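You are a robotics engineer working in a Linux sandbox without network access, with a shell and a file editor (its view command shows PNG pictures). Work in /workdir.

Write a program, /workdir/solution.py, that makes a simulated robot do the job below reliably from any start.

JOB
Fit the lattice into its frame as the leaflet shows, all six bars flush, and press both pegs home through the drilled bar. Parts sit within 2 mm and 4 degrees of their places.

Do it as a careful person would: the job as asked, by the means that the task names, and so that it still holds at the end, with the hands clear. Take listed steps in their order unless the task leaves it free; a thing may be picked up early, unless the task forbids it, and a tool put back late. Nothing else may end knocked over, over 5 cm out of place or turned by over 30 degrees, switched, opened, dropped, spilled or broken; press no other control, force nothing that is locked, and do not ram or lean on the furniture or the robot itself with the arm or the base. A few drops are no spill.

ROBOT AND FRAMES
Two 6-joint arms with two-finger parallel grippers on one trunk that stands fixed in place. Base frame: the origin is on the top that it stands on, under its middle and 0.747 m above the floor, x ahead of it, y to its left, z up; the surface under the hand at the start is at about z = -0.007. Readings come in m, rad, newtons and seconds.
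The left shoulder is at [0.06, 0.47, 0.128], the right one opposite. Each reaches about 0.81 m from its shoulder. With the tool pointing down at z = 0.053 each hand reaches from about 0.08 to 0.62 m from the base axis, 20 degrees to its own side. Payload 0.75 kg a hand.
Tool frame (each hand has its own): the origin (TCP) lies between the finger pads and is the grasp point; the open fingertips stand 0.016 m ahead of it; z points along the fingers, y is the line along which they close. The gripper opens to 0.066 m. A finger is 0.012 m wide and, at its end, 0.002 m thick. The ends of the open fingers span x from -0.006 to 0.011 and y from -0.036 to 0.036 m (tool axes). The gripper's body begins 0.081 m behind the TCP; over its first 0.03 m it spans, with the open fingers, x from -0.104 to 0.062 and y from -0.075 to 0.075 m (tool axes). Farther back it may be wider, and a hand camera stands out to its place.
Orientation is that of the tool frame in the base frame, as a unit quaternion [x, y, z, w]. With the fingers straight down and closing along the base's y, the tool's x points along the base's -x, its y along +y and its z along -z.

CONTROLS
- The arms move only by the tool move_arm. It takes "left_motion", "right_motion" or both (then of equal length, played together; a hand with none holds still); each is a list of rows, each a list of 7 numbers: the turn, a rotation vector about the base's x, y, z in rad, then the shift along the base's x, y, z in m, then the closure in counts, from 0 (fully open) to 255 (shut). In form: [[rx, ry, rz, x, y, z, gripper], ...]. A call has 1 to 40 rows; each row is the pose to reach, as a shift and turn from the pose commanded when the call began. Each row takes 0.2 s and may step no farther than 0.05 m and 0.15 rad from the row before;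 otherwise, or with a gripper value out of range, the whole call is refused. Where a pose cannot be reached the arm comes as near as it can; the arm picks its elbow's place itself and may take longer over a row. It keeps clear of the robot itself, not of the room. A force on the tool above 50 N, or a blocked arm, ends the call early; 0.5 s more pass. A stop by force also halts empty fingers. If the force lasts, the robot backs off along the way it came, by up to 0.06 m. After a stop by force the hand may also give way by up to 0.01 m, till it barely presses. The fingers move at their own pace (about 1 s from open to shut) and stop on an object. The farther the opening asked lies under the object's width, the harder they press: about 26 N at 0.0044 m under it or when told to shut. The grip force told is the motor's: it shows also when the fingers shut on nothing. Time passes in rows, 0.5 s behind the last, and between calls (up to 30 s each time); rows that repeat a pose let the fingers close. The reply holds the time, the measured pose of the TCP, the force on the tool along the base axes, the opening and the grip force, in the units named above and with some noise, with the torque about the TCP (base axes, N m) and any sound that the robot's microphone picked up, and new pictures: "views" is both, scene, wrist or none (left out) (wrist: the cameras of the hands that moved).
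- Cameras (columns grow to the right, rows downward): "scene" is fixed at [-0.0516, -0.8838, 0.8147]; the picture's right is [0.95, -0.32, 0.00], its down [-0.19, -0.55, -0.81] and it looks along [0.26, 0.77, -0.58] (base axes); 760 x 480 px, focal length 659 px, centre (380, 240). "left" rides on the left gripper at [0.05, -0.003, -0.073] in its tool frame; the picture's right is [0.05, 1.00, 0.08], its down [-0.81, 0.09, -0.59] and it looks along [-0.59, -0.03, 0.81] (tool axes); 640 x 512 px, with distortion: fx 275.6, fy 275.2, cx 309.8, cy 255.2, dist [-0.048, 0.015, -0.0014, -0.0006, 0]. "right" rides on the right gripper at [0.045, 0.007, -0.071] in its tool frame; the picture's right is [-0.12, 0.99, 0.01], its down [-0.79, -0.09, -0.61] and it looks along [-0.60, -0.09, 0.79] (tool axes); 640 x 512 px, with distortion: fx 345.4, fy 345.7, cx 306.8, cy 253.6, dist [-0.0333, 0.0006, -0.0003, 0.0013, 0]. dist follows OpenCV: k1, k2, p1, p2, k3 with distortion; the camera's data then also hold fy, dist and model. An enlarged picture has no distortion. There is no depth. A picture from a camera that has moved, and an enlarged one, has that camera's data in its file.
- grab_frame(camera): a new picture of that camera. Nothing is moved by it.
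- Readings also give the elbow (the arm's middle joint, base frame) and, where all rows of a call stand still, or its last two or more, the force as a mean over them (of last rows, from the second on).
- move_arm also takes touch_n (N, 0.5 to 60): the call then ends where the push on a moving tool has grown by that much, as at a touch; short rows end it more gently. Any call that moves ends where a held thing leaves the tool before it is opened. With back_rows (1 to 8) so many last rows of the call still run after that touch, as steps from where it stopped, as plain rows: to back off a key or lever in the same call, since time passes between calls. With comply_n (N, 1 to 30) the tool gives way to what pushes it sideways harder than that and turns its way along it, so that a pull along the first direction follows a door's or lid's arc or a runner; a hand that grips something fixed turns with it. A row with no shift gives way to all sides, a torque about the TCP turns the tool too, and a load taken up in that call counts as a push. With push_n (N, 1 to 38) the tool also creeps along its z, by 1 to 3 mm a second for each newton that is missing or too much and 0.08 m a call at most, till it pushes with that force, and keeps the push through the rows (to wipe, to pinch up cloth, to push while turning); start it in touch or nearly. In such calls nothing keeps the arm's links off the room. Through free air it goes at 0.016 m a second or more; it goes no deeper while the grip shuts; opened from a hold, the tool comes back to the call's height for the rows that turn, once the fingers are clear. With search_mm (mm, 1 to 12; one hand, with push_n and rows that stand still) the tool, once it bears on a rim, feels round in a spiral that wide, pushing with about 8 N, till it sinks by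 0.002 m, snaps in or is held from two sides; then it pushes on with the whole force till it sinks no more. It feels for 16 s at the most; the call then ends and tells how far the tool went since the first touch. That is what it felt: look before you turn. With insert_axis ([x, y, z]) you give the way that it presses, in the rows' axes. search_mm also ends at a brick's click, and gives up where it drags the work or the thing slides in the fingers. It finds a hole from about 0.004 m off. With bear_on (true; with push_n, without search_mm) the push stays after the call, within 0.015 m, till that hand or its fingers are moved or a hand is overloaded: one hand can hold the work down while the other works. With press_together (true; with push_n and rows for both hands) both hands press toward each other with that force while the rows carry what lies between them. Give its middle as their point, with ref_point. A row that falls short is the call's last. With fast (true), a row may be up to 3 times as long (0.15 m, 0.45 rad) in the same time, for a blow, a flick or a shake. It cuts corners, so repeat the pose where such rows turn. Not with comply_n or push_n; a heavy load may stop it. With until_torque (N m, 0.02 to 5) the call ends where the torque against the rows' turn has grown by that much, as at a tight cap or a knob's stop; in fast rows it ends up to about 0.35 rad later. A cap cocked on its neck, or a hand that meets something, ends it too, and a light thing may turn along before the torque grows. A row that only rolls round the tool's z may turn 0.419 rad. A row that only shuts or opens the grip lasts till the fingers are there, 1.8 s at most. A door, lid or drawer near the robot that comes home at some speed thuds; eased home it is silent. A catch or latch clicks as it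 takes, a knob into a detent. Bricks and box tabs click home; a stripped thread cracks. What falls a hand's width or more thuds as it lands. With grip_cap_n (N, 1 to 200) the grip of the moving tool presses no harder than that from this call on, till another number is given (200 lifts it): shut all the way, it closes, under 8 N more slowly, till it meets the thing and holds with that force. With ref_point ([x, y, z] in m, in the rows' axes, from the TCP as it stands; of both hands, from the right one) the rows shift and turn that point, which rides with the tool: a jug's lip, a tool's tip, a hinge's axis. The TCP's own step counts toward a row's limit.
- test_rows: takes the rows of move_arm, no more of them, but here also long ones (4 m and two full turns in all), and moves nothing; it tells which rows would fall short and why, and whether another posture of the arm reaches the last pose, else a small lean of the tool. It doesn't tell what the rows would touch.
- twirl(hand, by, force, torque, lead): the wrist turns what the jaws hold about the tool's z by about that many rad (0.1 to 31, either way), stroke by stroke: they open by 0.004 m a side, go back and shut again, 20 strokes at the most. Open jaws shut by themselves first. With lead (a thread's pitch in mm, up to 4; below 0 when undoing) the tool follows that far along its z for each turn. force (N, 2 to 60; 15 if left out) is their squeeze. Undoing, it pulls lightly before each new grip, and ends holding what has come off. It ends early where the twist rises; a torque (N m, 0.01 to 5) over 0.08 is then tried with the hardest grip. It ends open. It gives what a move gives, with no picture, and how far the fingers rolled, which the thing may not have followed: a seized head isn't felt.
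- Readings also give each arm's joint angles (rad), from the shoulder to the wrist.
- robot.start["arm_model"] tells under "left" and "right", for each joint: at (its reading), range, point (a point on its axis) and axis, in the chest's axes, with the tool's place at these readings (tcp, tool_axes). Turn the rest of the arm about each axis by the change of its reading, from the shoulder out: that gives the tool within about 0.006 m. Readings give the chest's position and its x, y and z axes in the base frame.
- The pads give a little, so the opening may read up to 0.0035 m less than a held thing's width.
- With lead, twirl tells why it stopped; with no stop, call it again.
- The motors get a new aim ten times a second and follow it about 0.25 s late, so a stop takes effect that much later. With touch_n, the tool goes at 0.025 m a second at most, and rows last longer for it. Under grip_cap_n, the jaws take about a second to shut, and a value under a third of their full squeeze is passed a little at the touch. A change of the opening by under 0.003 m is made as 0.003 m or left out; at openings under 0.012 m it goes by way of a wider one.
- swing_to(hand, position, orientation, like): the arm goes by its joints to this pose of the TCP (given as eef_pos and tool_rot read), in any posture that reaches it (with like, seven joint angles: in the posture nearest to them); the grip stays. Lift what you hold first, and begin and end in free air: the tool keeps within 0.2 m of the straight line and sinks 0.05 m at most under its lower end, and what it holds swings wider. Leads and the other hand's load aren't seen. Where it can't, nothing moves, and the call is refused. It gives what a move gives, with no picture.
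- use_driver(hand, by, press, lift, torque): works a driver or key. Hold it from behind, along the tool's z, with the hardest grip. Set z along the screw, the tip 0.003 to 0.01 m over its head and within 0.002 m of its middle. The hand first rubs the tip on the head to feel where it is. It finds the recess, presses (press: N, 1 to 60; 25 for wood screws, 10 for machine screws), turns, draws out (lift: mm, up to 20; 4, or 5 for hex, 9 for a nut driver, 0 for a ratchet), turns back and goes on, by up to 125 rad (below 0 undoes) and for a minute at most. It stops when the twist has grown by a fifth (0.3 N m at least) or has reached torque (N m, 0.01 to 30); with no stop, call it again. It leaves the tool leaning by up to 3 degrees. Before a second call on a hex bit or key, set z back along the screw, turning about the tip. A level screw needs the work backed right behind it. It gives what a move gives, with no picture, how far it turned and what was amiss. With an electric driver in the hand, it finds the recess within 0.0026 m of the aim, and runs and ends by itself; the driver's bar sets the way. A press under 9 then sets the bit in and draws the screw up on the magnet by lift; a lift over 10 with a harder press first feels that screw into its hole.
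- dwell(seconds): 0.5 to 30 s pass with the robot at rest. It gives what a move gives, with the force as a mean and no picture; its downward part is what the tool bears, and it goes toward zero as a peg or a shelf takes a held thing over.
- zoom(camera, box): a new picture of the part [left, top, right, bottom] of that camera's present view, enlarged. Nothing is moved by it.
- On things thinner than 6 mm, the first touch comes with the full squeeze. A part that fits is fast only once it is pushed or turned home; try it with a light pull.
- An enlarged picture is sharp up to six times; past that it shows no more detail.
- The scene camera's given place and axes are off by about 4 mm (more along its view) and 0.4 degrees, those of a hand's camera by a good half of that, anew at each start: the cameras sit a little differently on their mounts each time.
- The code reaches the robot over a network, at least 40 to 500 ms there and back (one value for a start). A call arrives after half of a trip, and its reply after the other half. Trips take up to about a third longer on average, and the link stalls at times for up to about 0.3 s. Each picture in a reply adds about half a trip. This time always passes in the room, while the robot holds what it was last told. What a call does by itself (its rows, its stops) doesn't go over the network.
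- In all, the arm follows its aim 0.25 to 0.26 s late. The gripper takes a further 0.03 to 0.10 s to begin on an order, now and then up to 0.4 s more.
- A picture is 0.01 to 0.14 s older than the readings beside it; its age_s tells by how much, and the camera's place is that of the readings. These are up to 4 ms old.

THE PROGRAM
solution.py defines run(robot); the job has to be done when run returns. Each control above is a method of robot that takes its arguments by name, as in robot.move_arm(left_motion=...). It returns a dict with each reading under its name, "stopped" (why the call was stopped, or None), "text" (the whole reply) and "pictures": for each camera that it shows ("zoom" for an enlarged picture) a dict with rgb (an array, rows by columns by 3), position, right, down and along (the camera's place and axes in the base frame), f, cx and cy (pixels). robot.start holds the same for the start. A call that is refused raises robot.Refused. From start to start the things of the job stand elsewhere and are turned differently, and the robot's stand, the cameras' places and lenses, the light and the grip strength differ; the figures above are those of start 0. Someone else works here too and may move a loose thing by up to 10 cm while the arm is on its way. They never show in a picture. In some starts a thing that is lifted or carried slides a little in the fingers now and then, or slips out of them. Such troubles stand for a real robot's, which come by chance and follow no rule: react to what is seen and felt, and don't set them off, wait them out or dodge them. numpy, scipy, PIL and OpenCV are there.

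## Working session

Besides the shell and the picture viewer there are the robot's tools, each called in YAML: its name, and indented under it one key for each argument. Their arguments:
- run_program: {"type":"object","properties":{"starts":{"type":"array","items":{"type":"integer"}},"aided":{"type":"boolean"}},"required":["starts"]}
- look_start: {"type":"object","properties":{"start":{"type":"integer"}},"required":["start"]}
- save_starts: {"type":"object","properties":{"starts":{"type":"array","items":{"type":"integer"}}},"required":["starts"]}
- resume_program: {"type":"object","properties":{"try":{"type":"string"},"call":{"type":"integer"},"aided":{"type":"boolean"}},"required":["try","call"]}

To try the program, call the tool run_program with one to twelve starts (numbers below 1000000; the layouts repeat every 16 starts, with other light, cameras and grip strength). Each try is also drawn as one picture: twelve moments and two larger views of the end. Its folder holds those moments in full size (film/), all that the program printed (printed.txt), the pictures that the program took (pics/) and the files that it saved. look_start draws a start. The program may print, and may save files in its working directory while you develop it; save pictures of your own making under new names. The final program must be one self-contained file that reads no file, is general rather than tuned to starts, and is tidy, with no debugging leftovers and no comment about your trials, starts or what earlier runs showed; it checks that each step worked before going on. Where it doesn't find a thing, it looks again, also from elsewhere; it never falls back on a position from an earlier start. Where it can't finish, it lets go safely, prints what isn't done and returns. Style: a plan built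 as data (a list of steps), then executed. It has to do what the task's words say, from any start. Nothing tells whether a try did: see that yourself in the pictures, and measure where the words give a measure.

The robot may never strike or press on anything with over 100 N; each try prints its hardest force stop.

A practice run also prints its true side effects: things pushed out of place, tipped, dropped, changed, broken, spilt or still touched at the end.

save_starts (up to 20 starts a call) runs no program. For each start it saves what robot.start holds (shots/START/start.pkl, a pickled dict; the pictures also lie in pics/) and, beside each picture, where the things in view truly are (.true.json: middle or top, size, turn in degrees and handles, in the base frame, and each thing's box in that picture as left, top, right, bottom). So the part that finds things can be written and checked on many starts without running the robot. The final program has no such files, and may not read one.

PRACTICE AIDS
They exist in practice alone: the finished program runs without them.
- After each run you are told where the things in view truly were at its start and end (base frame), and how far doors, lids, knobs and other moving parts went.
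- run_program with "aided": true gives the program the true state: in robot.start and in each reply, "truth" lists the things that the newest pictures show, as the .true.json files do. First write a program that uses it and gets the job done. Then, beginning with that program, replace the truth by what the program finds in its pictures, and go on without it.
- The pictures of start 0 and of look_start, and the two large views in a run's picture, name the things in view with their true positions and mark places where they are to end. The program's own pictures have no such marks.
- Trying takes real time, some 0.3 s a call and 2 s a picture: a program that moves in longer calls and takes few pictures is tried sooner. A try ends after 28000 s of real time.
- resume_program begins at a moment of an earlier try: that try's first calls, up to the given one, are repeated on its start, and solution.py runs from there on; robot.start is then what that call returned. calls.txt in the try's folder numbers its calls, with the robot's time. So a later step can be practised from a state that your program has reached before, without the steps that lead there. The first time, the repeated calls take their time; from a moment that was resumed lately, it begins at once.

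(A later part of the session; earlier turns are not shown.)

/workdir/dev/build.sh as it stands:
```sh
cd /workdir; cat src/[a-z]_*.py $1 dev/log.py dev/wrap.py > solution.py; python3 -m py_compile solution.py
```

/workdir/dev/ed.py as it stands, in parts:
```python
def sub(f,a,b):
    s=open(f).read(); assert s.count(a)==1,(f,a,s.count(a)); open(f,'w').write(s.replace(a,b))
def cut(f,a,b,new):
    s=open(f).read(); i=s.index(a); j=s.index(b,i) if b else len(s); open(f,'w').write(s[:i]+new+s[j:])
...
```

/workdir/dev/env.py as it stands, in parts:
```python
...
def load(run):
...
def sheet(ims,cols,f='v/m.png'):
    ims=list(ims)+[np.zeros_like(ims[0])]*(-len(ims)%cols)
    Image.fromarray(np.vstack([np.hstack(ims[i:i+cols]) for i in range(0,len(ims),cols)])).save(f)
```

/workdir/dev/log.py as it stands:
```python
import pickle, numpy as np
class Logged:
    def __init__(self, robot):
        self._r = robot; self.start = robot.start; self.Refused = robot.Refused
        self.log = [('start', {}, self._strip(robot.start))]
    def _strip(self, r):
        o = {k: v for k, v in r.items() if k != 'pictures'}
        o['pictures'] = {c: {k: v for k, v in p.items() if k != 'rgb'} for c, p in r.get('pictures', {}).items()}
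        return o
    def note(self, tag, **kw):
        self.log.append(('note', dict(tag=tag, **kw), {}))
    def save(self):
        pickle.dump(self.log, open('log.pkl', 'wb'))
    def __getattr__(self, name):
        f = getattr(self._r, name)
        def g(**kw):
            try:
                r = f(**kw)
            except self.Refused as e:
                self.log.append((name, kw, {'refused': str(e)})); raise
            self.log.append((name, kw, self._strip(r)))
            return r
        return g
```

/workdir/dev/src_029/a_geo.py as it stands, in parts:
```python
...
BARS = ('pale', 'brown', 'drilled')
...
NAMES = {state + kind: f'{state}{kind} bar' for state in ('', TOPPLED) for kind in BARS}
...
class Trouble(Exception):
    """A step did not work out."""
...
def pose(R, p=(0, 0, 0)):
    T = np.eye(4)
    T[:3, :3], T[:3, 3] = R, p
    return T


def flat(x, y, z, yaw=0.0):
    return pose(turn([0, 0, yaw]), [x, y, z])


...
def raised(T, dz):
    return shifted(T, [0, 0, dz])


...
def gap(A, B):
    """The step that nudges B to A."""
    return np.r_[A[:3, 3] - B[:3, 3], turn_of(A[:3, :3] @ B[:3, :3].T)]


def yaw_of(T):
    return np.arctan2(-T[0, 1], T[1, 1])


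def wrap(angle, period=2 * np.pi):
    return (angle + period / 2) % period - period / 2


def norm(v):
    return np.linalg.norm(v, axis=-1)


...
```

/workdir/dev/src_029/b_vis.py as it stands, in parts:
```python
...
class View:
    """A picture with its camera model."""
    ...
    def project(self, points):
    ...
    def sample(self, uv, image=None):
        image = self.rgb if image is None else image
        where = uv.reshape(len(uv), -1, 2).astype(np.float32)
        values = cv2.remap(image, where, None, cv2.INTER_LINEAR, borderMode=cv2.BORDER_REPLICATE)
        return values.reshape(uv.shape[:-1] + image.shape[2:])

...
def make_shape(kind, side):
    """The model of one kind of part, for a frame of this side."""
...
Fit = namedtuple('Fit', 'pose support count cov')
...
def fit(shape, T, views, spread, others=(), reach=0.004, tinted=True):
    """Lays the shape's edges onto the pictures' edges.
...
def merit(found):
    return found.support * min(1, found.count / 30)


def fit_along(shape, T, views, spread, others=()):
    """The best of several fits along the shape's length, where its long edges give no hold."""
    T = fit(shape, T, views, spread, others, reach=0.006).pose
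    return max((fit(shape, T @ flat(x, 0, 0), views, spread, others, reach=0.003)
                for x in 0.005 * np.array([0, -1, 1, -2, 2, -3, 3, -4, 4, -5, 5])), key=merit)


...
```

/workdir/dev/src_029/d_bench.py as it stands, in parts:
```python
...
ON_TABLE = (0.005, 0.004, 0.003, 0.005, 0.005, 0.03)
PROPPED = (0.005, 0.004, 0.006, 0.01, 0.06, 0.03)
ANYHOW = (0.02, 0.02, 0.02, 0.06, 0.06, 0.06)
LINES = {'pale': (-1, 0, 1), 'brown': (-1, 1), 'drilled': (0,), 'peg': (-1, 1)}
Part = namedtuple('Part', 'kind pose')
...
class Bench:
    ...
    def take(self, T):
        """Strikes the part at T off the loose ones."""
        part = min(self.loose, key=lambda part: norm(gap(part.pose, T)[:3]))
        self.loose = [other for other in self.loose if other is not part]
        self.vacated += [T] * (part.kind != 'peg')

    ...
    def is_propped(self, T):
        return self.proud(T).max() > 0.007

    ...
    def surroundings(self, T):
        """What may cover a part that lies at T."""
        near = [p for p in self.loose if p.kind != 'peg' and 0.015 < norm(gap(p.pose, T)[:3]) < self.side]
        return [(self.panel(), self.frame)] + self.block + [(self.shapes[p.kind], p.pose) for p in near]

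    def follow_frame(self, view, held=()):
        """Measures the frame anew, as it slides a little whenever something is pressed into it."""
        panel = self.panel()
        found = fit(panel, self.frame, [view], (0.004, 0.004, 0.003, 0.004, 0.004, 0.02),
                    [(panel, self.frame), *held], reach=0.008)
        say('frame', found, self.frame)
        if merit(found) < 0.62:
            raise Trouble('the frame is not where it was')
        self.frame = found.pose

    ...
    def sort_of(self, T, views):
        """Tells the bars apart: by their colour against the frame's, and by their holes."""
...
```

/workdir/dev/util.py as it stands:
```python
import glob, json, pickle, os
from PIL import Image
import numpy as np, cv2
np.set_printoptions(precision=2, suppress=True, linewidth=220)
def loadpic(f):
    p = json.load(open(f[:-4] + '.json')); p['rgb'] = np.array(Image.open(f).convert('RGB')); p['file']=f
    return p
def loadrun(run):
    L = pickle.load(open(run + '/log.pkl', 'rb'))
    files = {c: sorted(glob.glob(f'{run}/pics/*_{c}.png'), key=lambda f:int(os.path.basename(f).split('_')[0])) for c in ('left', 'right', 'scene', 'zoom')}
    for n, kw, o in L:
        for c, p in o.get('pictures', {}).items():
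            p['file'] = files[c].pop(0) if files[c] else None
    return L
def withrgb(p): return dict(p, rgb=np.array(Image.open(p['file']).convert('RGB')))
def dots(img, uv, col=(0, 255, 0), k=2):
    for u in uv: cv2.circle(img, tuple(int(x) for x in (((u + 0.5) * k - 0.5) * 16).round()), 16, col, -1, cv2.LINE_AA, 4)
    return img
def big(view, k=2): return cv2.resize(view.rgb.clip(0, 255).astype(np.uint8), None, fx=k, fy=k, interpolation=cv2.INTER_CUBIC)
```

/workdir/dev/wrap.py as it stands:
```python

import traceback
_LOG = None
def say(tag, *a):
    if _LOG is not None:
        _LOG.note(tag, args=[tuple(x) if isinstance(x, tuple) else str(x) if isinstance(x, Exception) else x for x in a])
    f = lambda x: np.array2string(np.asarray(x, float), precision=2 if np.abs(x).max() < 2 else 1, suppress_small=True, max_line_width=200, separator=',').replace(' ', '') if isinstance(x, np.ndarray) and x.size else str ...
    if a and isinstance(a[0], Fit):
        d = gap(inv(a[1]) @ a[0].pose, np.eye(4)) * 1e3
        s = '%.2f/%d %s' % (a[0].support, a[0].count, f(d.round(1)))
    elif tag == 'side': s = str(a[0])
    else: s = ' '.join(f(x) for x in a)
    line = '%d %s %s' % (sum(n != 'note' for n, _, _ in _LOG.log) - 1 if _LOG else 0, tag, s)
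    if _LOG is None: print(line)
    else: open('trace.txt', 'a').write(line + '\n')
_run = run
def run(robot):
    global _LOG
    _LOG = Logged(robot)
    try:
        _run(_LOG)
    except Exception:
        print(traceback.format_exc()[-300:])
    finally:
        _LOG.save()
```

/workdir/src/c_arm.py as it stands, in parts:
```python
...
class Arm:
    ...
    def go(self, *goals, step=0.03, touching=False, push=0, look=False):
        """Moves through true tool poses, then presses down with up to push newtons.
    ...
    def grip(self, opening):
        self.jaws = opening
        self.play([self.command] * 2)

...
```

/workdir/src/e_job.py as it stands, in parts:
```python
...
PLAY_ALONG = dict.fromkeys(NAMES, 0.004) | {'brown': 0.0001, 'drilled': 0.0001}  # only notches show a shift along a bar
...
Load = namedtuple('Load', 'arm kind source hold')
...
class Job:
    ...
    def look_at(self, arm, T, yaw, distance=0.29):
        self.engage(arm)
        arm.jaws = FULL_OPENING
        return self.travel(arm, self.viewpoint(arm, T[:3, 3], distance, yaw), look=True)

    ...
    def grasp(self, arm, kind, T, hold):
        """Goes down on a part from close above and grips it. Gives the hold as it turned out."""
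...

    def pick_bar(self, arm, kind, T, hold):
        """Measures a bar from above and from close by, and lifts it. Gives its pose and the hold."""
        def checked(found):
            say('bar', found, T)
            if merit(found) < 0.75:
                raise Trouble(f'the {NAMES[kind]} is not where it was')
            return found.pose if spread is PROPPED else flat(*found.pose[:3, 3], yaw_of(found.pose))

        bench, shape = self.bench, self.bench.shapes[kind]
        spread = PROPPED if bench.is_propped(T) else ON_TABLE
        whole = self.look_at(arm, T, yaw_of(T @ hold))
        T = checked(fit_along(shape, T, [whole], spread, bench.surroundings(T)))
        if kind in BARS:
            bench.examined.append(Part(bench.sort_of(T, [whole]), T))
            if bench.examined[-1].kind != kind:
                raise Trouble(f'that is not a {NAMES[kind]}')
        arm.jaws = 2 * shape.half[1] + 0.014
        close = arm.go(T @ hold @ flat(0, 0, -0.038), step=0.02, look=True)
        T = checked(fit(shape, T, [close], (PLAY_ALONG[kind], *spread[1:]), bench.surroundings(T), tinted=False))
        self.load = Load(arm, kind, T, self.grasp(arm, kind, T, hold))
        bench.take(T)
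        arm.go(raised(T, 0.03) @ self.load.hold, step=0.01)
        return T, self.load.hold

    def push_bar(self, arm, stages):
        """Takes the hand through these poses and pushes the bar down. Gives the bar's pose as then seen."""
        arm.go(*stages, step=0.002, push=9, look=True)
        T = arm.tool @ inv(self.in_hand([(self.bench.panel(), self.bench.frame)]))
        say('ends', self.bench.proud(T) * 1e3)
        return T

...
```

View /workdir/v/m.png

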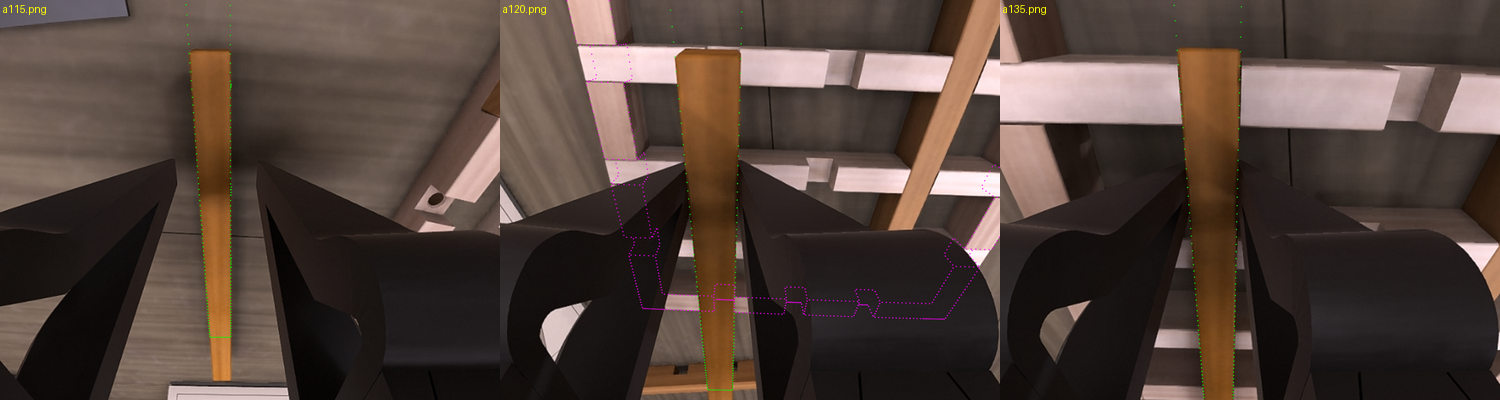

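```bash
cd /workdir && cat > dev/t23.py <<'E'
from env import *
ims=[]
runs={}
for run in sorted(glob.glob('runs/02[0589]_*')+glob.glob('runs/01[69]_*')):
    runs[int(run.split('start')[1])%16]=run
for k in range(16):
    run=runs[k]; job,V=load(run)
    ts=[t for s in (k,k+16) for c in('scene','left','right') for t in json.load(open(f'shots/{s}/pics/000_{c}.true.json'))['things'] if 'lattice leaflet' in t['name']]
    if ts: t=ts[0]
    else:
        y=wrap(yaw_of(job.FT),np.pi/2); t=dict(yaw=np.degrees(y)-90,size=[.435,.2,.275],centre=job.FT[:3,3]+[.28*np.cos(y),.28*np.sin(y),.125])
    yaw=np.radians(t['yaw']); w,dp,h=t['size']; c=np.array(t['centre'])
    ex=np.array([np.cos(yaw),np.sin(yaw),0]); back=np.array([-ex[1],ex[0],0])
    o=c-back*dp/2-[0,0,h/2]; up=back*0.45*h+np.array([0,0,h])
    u,vv=np.meshgrid(np.linspace(-.55,.55,480),np.linspace(1.05,-.02,300))
    P=o+u[...,None]*w*ex+vv[...,None]*up
    sc=View(loadpic(f'{run}/pics/000_scene.png'))
    a=sc.sample(sc.project(P)).clip(0,255).astype(np.uint8).copy()
    cv2.putText(a,run[5:],(5,15),0,.5,(255,0,0),1); ims.append(a)
sheet(ims,4,'v/leaf.png')
E
python3 dev/t23.py
```

```text
(no output)
```

View /workdir/v/leaf.png

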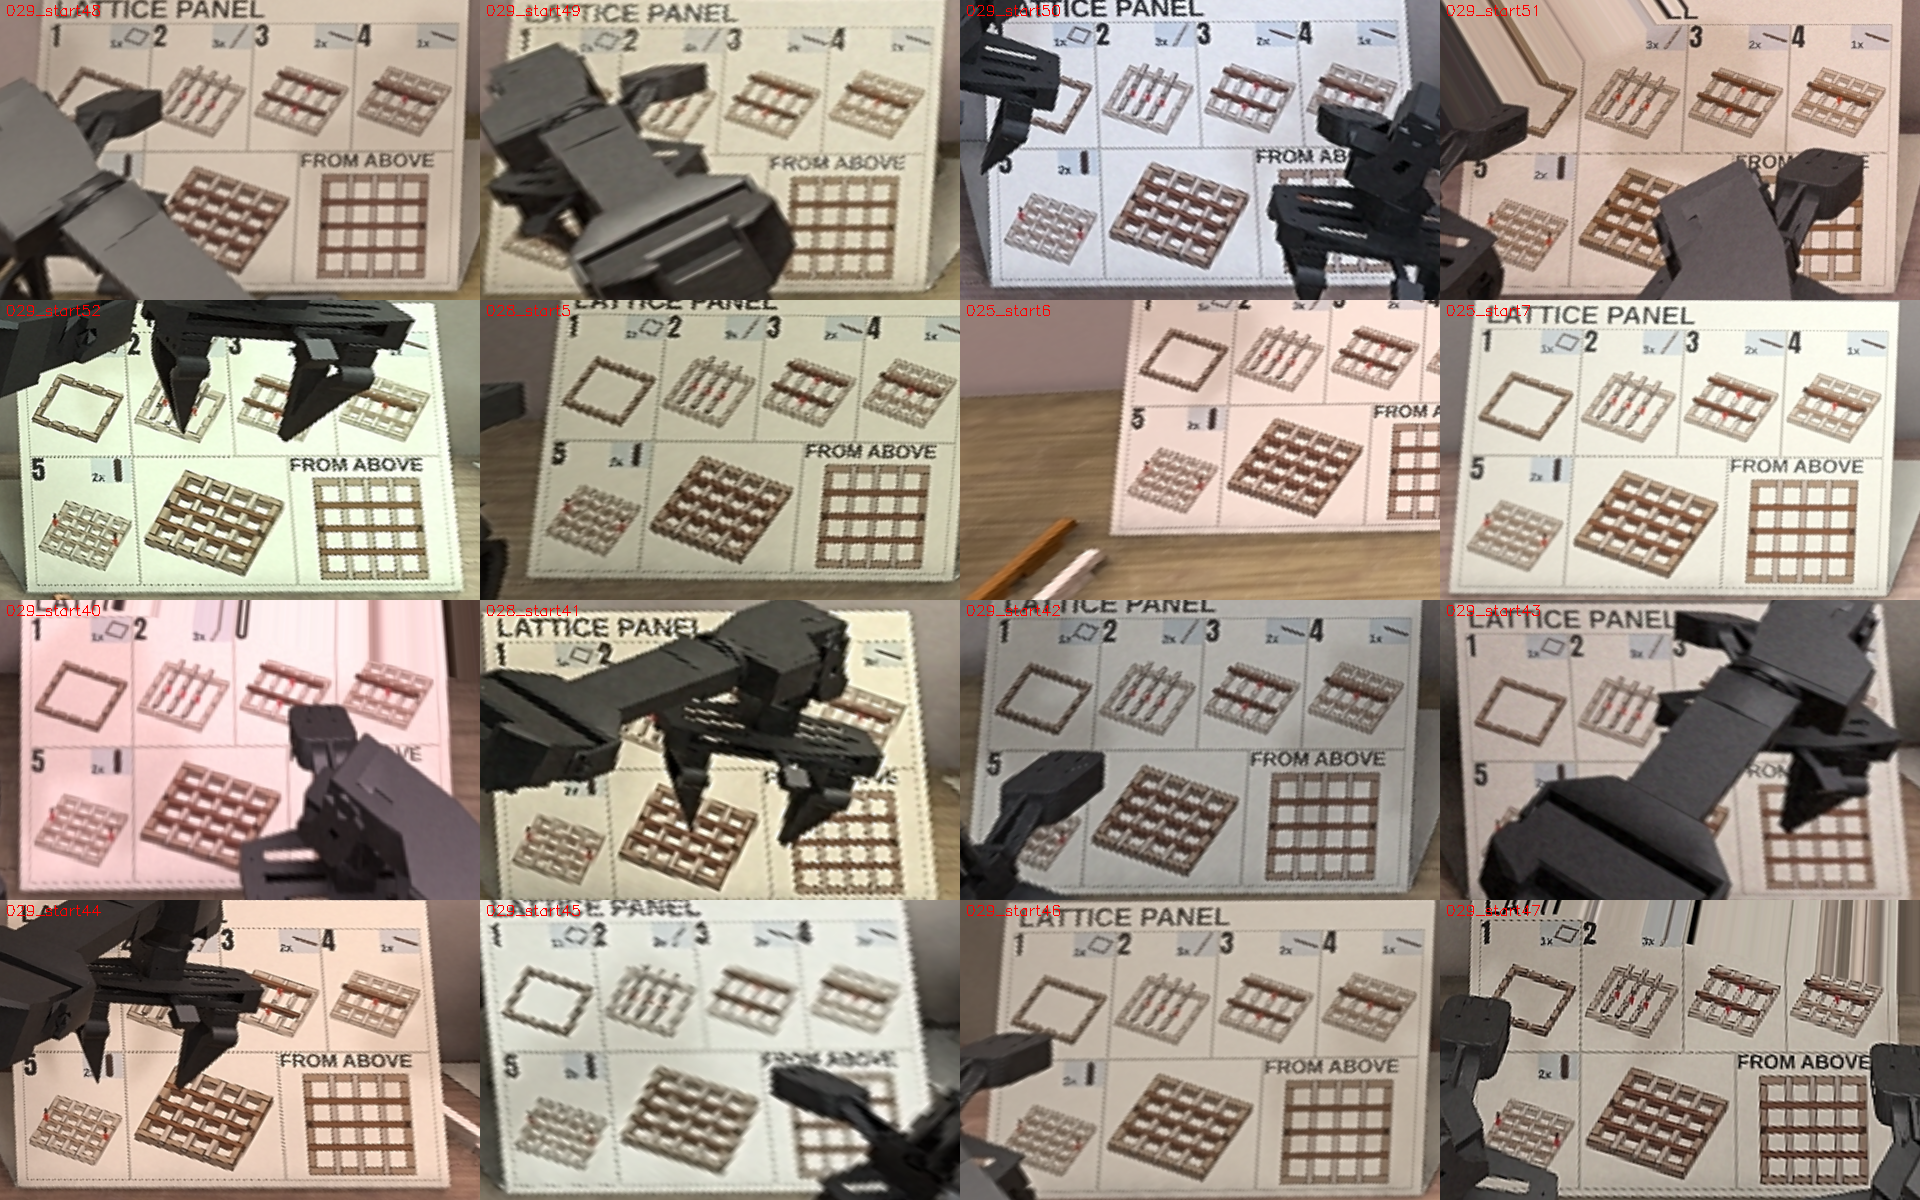

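```bash
cd /workdir && cat > dev/t22.py <<'E'
from env import *
from multiprocessing import Pool
def one(run):
  R=[]
  job,V=load(run); kind=None; nb=0
  for v in V:
    for n in v.notes:
        if n['tag']=='plan': kind=n['args'][0]; nb=0
        if n['tag']=='relay': kind=None
        if n['tag']=='bar':
            nb+=1
            if nb==2 and kind in BARS:
                sh=make_shape(kind,job.L); T=n['args'][0][0]
                xs=np.arange(-20,21)*0.005
                t=time.time()
                m=np.array([merit(fit(sh,T@flat(x,0,0),[v],(0.003,*ON_TABLE[1:]),reach=0.002,tinted=False)) for x in xs])
                t=time.time()-t
                near=m[19:22].max(); far=np.where(abs(xs)>0.012,m,0)
                if n['args'][0][1]>0.75: R.append((round(far.max()-near,2),run[5:],v.call,kind,round(n['args'][0][1],2),round(near,2),round(xs[far.argmax()]*1e3),round(t,1)))
  return R
R=sum(Pool(4).map(one,sorted(glob.glob('runs/029_*')+glob.glob('runs/028_*')+glob.glob('runs/025_*'))),[])
R.sort(reverse=True); print(len(R),np.percentile([r[0] for r in R],[10,50,90]))
for r in R[:14]: print(*r)
print(np.sort([r[4] for r in R if r[3]!='pale'])[:30])
E
nproc; time python3 dev/t22.py
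```

```text
2
200 [-0.11 -0.07 -0.03]
0.07 029_start40 115 brown 0.85 0.86 60 0.6
0.0 029_start48 41 pale 1.0 1.0 -55 0.7
-0.0 028_start40 57 pale 0.99 0.99 -50 0.6
-0.01 029_start44 73 brown 0.92 0.97 15 0.5
-0.01 029_start40 40 pale 0.99 0.99 -55 0.6
-0.02 029_start40 23 pale 0.98 0.98 -55 0.6
-0.02 028_start37 40 pale 0.99 0.99 -55 0.7
-0.02 025_start6 39 pale 1.0 1.0 -100 0.6
-0.03 029_start52 91 brown 1.0 1.0 -15 0.3
-0.03 029_start51 136 brown 0.94 0.97 20 0.7
-0.03 029_start50 23 pale 1.0 1.0 -55 0.7
-0.03 029_start45 38 pale 0.99 0.99 -55 0.7
-0.03 029_start45 23 pale 0.99 0.99 -55 0.7
-0.03 028_start5 38 pale 0.98 0.98 -55 0.7
[0.76 0.85 0.89 0.9  0.9  0.92 0.93 0.94 0.95 0.95 0.96 0.96 0.96 0.96 0.96 0.96 0.97 0.97 0.97 0.97 0.97 0.97 0.98 0.98 0.98 0.98 0.98 0.98 0.98 0.98]
real	1m24.495s
user	2m41.981s
sys	0m3.313s
```

```bash
cd /workdir && cat dev/ed.py && PYTHONPATH=dev python3 - <<'E'
from ed import *
sub(B,'''def fit_along(shape, T, views, spread, others=()):
    """The best of several fits along the shape's length, where its long edges give no hold."""
    T = fit(shape, T, views, spread, others, reach=0.006).pose
    return max((fit(shape, T @ flat(x, 0, 0), views, spread, others, reach=0.003)
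                for x in 0.005 * np.array([0, -1, 1, -2, 2, -3, 3, -4, 4, -5, 5])), key=merit)
''','''def lengthwise(T, span):
    """Poses along T's length, up to span either way, the nearest first."""
    return [T @ flat(x, 0, 0) for x in sorted(np.arange(-span, span + 0.001, 0.005).round(3), key=abs)]


def fit_along(shape, T, views, spread, others=(), span=0.025):
    """The best of several fits along the shape's length, where its long edges give no hold."""
    T = fit(shape, T, views, spread, others, reach=0.006).pose
    return max((fit(shape, S, views, spread, others, reach=0.003) for S in lengthwise(T, span)), key=merit)
''')
sub(D,'''    def follow_frame(self''','''    def seems_shifted(self, kind, T, view):
        """Whether a bar fits the view better somewhere else along its length."""
        merits = [merit(fit(self.shapes[kind], S, [view], ON_TABLE, reach=0.002, tinted=False))
                  for S in lengthwise(T, STRAY)]
        say('shifted', round(max(merits[5:]) - max(merits[:3]), 2))
        return max(merits[5:]) > max(merits[:3]) + 0.015

    def follow_frame(self''')
sub(D,'''LINES = {''','''STRAY = 0.1  # how far someone else may move a loose part
LINES = {''')
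cut(J,'    def pick_bar(self','    def push_bar','''    def approach_bar(self, arm, kind, T, hold):
        """Measures a bar from above, then from just over its grip. Gives its pose."""
        def checked(found):
            say('bar', found, T)
            if merit(found) < 0.75:
                raise Trouble(f'the {NAMES[kind]} is not where it was')
            return found.pose if spread is PROPPED else flat(*found.pose[:3, 3], yaw_of(found.pose))

        bench, shape = self.bench, self.bench.shapes[kind]
        spread, others = PROPPED if bench.is_propped(T) else ON_TABLE, bench.surroundings(T)
        for _ in range(2):
            whole = self.look_at(arm, T, yaw_of(T @ hold))
            found = fit_along(shape, T, [whole], spread, others, STRAY)
            if norm(gap(found.pose, T)[:3]) > 0.03:
                raise Trouble(f'the {NAMES[kind]} has been moved')
            T = checked(found)
            if kind in BARS:
                bench.examined.append(Part(bench.sort_of(T, [whole]), T))
                if bench.examined[-1].kind != kind:
                    raise Trouble(f'that is not a {NAMES[kind]}')
            arm.jaws = 2 * shape.half[1] + 0.014
            close = arm.go(T @ hold @ flat(0, 0, -0.038), step=0.02, look=True)
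            T = checked(fit(shape, T, [close], (PLAY_ALONG[kind], *spread[1:]), others, tinted=False))
            if not bench.seems_shifted(kind, T, close):
                break
        return T

    def pick_bar(self, arm, kind, T, hold):
        """Grips a bar and lifts it. Gives its pose and the hold."""
        T = self.approach_bar(arm, kind, T, hold)
        self.load = Load(arm, kind, T, self.grasp(arm, kind, T, hold))
        self.bench.take(T)
        arm.go(raised(T, 0.03) @ self.load.hold, step=0.01)
        return T, self.load.hold

''')
E
grep -n "def approach_bar" -A48 src/e_job.py | tail -22
cat > dev/t24.py <<'E'
from env import *
from multiprocessing import Pool
def one(run):
  R=[]
  job,V=load(run); kind=None; nb=0
  for v in V:
    for n in v.notes:
        if n['tag']=='plan': kind=n['args'][0]; nb=0
        if n['tag']=='relay': kind=None
        if n['tag']=='bar':
            nb+=1
            if nb==1 and kind in BARS:
                sh=make_shape(kind,job.L); T=n['args'][1]; old=Fit(*n['args'][0])
                T1 = fit(sh, T, [v], ON_TABLE, (), reach=0.006).pose
                fs=[fit(sh, S, [v], ON_TABLE, (), reach=0.003) for S in lengthwise(T1, 0.1)]
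                d=np.array([norm(gap(f.pose,old.pose)[:3]) for f in fs]); m=np.array([merit(f) for f in fs])
                R.append((round(m[d>0.02].max()-m[d<0.003].max(initial=0),2),run[5:],v.call,kind,round(old.support,2),round(d[m.argmax()]*1e3,1),round(norm(gap(T,old.pose)[:3])*1e3,1)))
  return R
R=sum(Pool(2).map(one,sorted(glob.glob('runs/029_*')+glob.glob('runs/028_*')+glob.glob('runs/025_*'))),[])
R.sort(reverse=True); print(len(R),np.percentile([r[0] for r in R],[10,50,90]))
for r in R[:10]: print(*r)
print(np.sort([r[-1] for r in R])[-15:])
E
time python3 dev/t24.py
```

```text
def sub(f,a,b):
    s=open(f).read(); assert s.count(a)==1,(f,a,s.count(a)); open(f,'w').write(s.replace(a,b))
def cut(f,a,b,new):
    s=open(f).read(); i=s.index(a); j=s.index(b,i) if b else len(s); open(f,'w').write(s[:i]+new+s[j:])
A,B,C,D,J=['/workdir/src/'+x for x in ('a_geo.py','b_vis.py','c_arm.py','d_bench.py','e_job.py')]
228-    def pick_bar(self, arm, kind, T, hold):
229-        """Grips a bar and lifts it. Gives its pose and the hold."""
230-        T = self.approach_bar(arm, kind, T, hold)
231-        self.load = Load(arm, kind, T, self.grasp(arm, kind, T, hold))
232-        self.bench.take(T)
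233-        arm.go(raised(T, 0.03) @ self.load.hold, step=0.01)
234-        return T, self.load.hold
235-
236-    def push_bar(self, arm, stages):
237-        """Takes the hand through these poses and pushes the bar down. Gives the bar's pose as then seen."""
238-        arm.go(*stages, step=0.002, push=9, look=True)
239-        T = arm.tool @ inv(self.in_hand([(self.bench.panel(), self.bench.frame)]))
240-        say('ends', self.bench.proud(T) * 1e3)
241-        return T
242-
243-    def sweep_bar(self, arm, T, seat):
244-        """With one end of the bar in, slides the other to and fro on its rail, so that it finds its notch."""
245-        level = self.bench.frame @ seat
246-        level = level @ flat(apply(inv(level), T[:3, 3])[0], 0, 0)
247-        pivot = min(self.bench.ends(T), key=lambda end: end[2])
248-        say('sweep')
249-        return self.push_bar(arm, [about(pivot, [0, 0, swing]) @ level @ self.load.hold for swing in (0, 0.04, -0.04, 0)])
213 [-0.27 -0.21 -0.14]
0.39 025_start29 113 brown 0.61 79.0 9.6
-0.08 028_start35 92 brown 0.93 0.0 2.2
-0.08 025_start7 90 brown 1.0 0.0 1.6
-0.11 029_start40 212 brown 0.97 0.0 0.5
-0.11 025_start7 55 pale 0.98 0.0 0.4
-0.11 025_start5 111 brown 0.97 0.0 0.7
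-0.11 025_start3 87 brown 0.95 0.0 0.3
-0.12 029_start46 90 brown 1.0 0.0 1.4
-0.12 029_start42 93 brown 1.0 0.0 1.4
-0.12 029_start40 73 brown 0.96 0.0 0.8
[2.6 2.7 2.7 2.7 2.7 2.9 3.  3.  3.1 3.2 3.9 4.  4.5 6.2 9.6]
real	1m35.788s
user	3m5.071s
sys	0m3.195s
```

```bash
cd /workdir && PYTHONPATH=dev python3 - <<'E'
from ed import *
sub(J,'''            found = fit_along(shape, T, [whole], spread, others, STRAY)
            if norm(gap(found.pose, T)[:3]) > 0.03:
                raise Trouble(f'the {NAMES[kind]} has been moved')
            T = checked(found)
''','''            T = checked(fit_along(shape, T, [whole], spread, others, STRAY))
''')
sub(J,'''            if merit(found) < 0.75:
                raise Trouble(f'the {NAMES[kind]} is not where it was')''','''            if merit(found) < 0.75 or norm(gap(found.pose, T)[:3]) > 0.03:
                raise Trouble(f'the {NAMES[kind]} is not where it was')''')
E
for r in runs/01[5-9]_* runs/02[0589]_*; do awk -v r=${r#runs/} '/ plan /{if($3!="press")n++; k=$3} /TROUBLE/{printf "%s n=%d %s: %s\n", r, n, k, substr($0,index($0,"TROUBLE")+8,70)}' $r/trace.txt 2>/dev/null; done | grep -i -E "stopped|hand" 
```

```text
015_start3 n=5 brown: the left arm stopped: stopped in row 7 (left hand): the force on the t
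016_start14 n=5 brown: the brown bar is not seen in the hand
016_start8 n=1 pale: the left arm stopped: stopped in row 4 (left hand): the held thing lef
019_start5 n=8 peg: the left arm stopped: stopped in row 3 (left hand): the force on the t
019_start5 n=8 peg: the left arm stopped: stopped in row 6 (left hand): the force on the t
019_start5 n=8 peg: the left arm stopped: stopped in row 4 (left hand): the force on the t
019_start5 n=8 peg: the left arm stopped: stopped in row 4 (left hand): the force on the t
019_start5 n=8 peg: the left arm stopped: stopped in row 4 (left hand): the force on the t
019_start5 n=8 peg: the left arm stopped: stopped in row 4 (left hand): the force on the t
019_start5 n=8 peg: the left arm stopped: stopped in row 4 (left hand): the force on the t
019_start5 n=8 peg: the left arm stopped: stopped in row 4 (left hand): the force on the t
019_start5 n=8 peg: the left arm stopped: stopped in row 4 (left hand): the force on the t
020_start18 n=1 pale: the left arm stopped: stopped in row 4 (left hand): the held thing lef
020_start22 n=3 pale: the hand does not get to the pale bar
020_start25 n=2 pale: the hand does not get to the pale bar
025_start28 n=2 pale: the left arm stopped: stopped in row 4 (left hand): the held thing lef
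025_start28 n=7 brown: the right arm stopped: stopped in row 9 (right hand): the held thing l
025_start29 n=1 pale: the left arm stopped: stopped in row 7 (left hand): the held thing lef
025_start7 n=7 drilled: the right arm stopped: stopped in row 4 (right hand): the held thing l
025_start7 n=8 drilled: the right arm stopped: stopped in row 5 (right hand): the held thing l
028_start35 n=6 drilled: the left arm stopped: stopped in row 4 (left hand): the held thing lef
029_start40 n=5 brown: the right arm stopped: stopped in row 1 (right hand): the held thing l
029_start45 n=6 drilled: the right arm stopped: stopped in row 15 (right hand): the held thing 
029_start51 n=1 pale: the left arm stopped: stopped in row 1 (left hand): the held thing lef
029_start51 n=5 pale: the right arm stopped: stopped in row 12 (right hand): the held thing 
```

```bash
cd /workdir && sh dev/build.sh && cat dev/sum.py dev/truth.py
```

```text
import sys,glob,re
for d in sorted(glob.glob(f'/workdir/runs/{sys.argv[1]}_start*'),key=lambda d:int(d.split('start')[1])):
    o=[]
    for l in open(d+'/trace.txt'):
        w=l.split()
        if w[1]=='plan': F=0; o.append(' '+w[2][:2]+w[3][0].upper()+str(int(float(w[5]))))
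        if w[1]=='ends': o.append('+' if max(eval(w[2]))<4 else '-')
        if w[1]=='in': o.append('+' if eval(w[2])[2]<-4.5 else '-')
        if w[1]=='pressed':
            if len(w)>4: o.append('(%s@%d)'%(w[4],F))
            F=eval(w[3])[2]
        if w[1]=='stop': o.append('!')
        if w[1] in('regrasp','relay','NOT'): o.append(' '+' '.join(w[1:]))
        if w[1]=='TROUBLE': o.append(' [%s %s]'%(w[0],'SLIP row '+w[9] if 'left the tool' in l else ' '.join(w[2:])[:70]))
        if w[1]=='DONE': o.append(' DONE')
    print(d.split('start')[1]+':'+''.join(o))
import sys,glob,pickle,numpy as np
for d in sorted(glob.glob(f'/workdir/runs/{sys.argv[1]}_start*'),key=lambda d:int(d.split('start')[1])):
    Lg=pickle.load(open(d+'/log.pkl','rb')); t=[o['truth'] for n,k,o in Lg if o.get('truth') and o.get('pictures')][-1]
    t=t if isinstance(t,list) else t['things']
    fr=[x for x in t if x['name']=='lattice frame']
    if fr: print(d.split('start')[1],[(round(np.hypot(*(np.array(x['centre'])-fr[0]['centre'])[:2])*1e3),round((x['centre'][2]-fr[0]['centre'][2])*1e3,1)) for x in t if x['name']=='dark peg'],end='; ')
```

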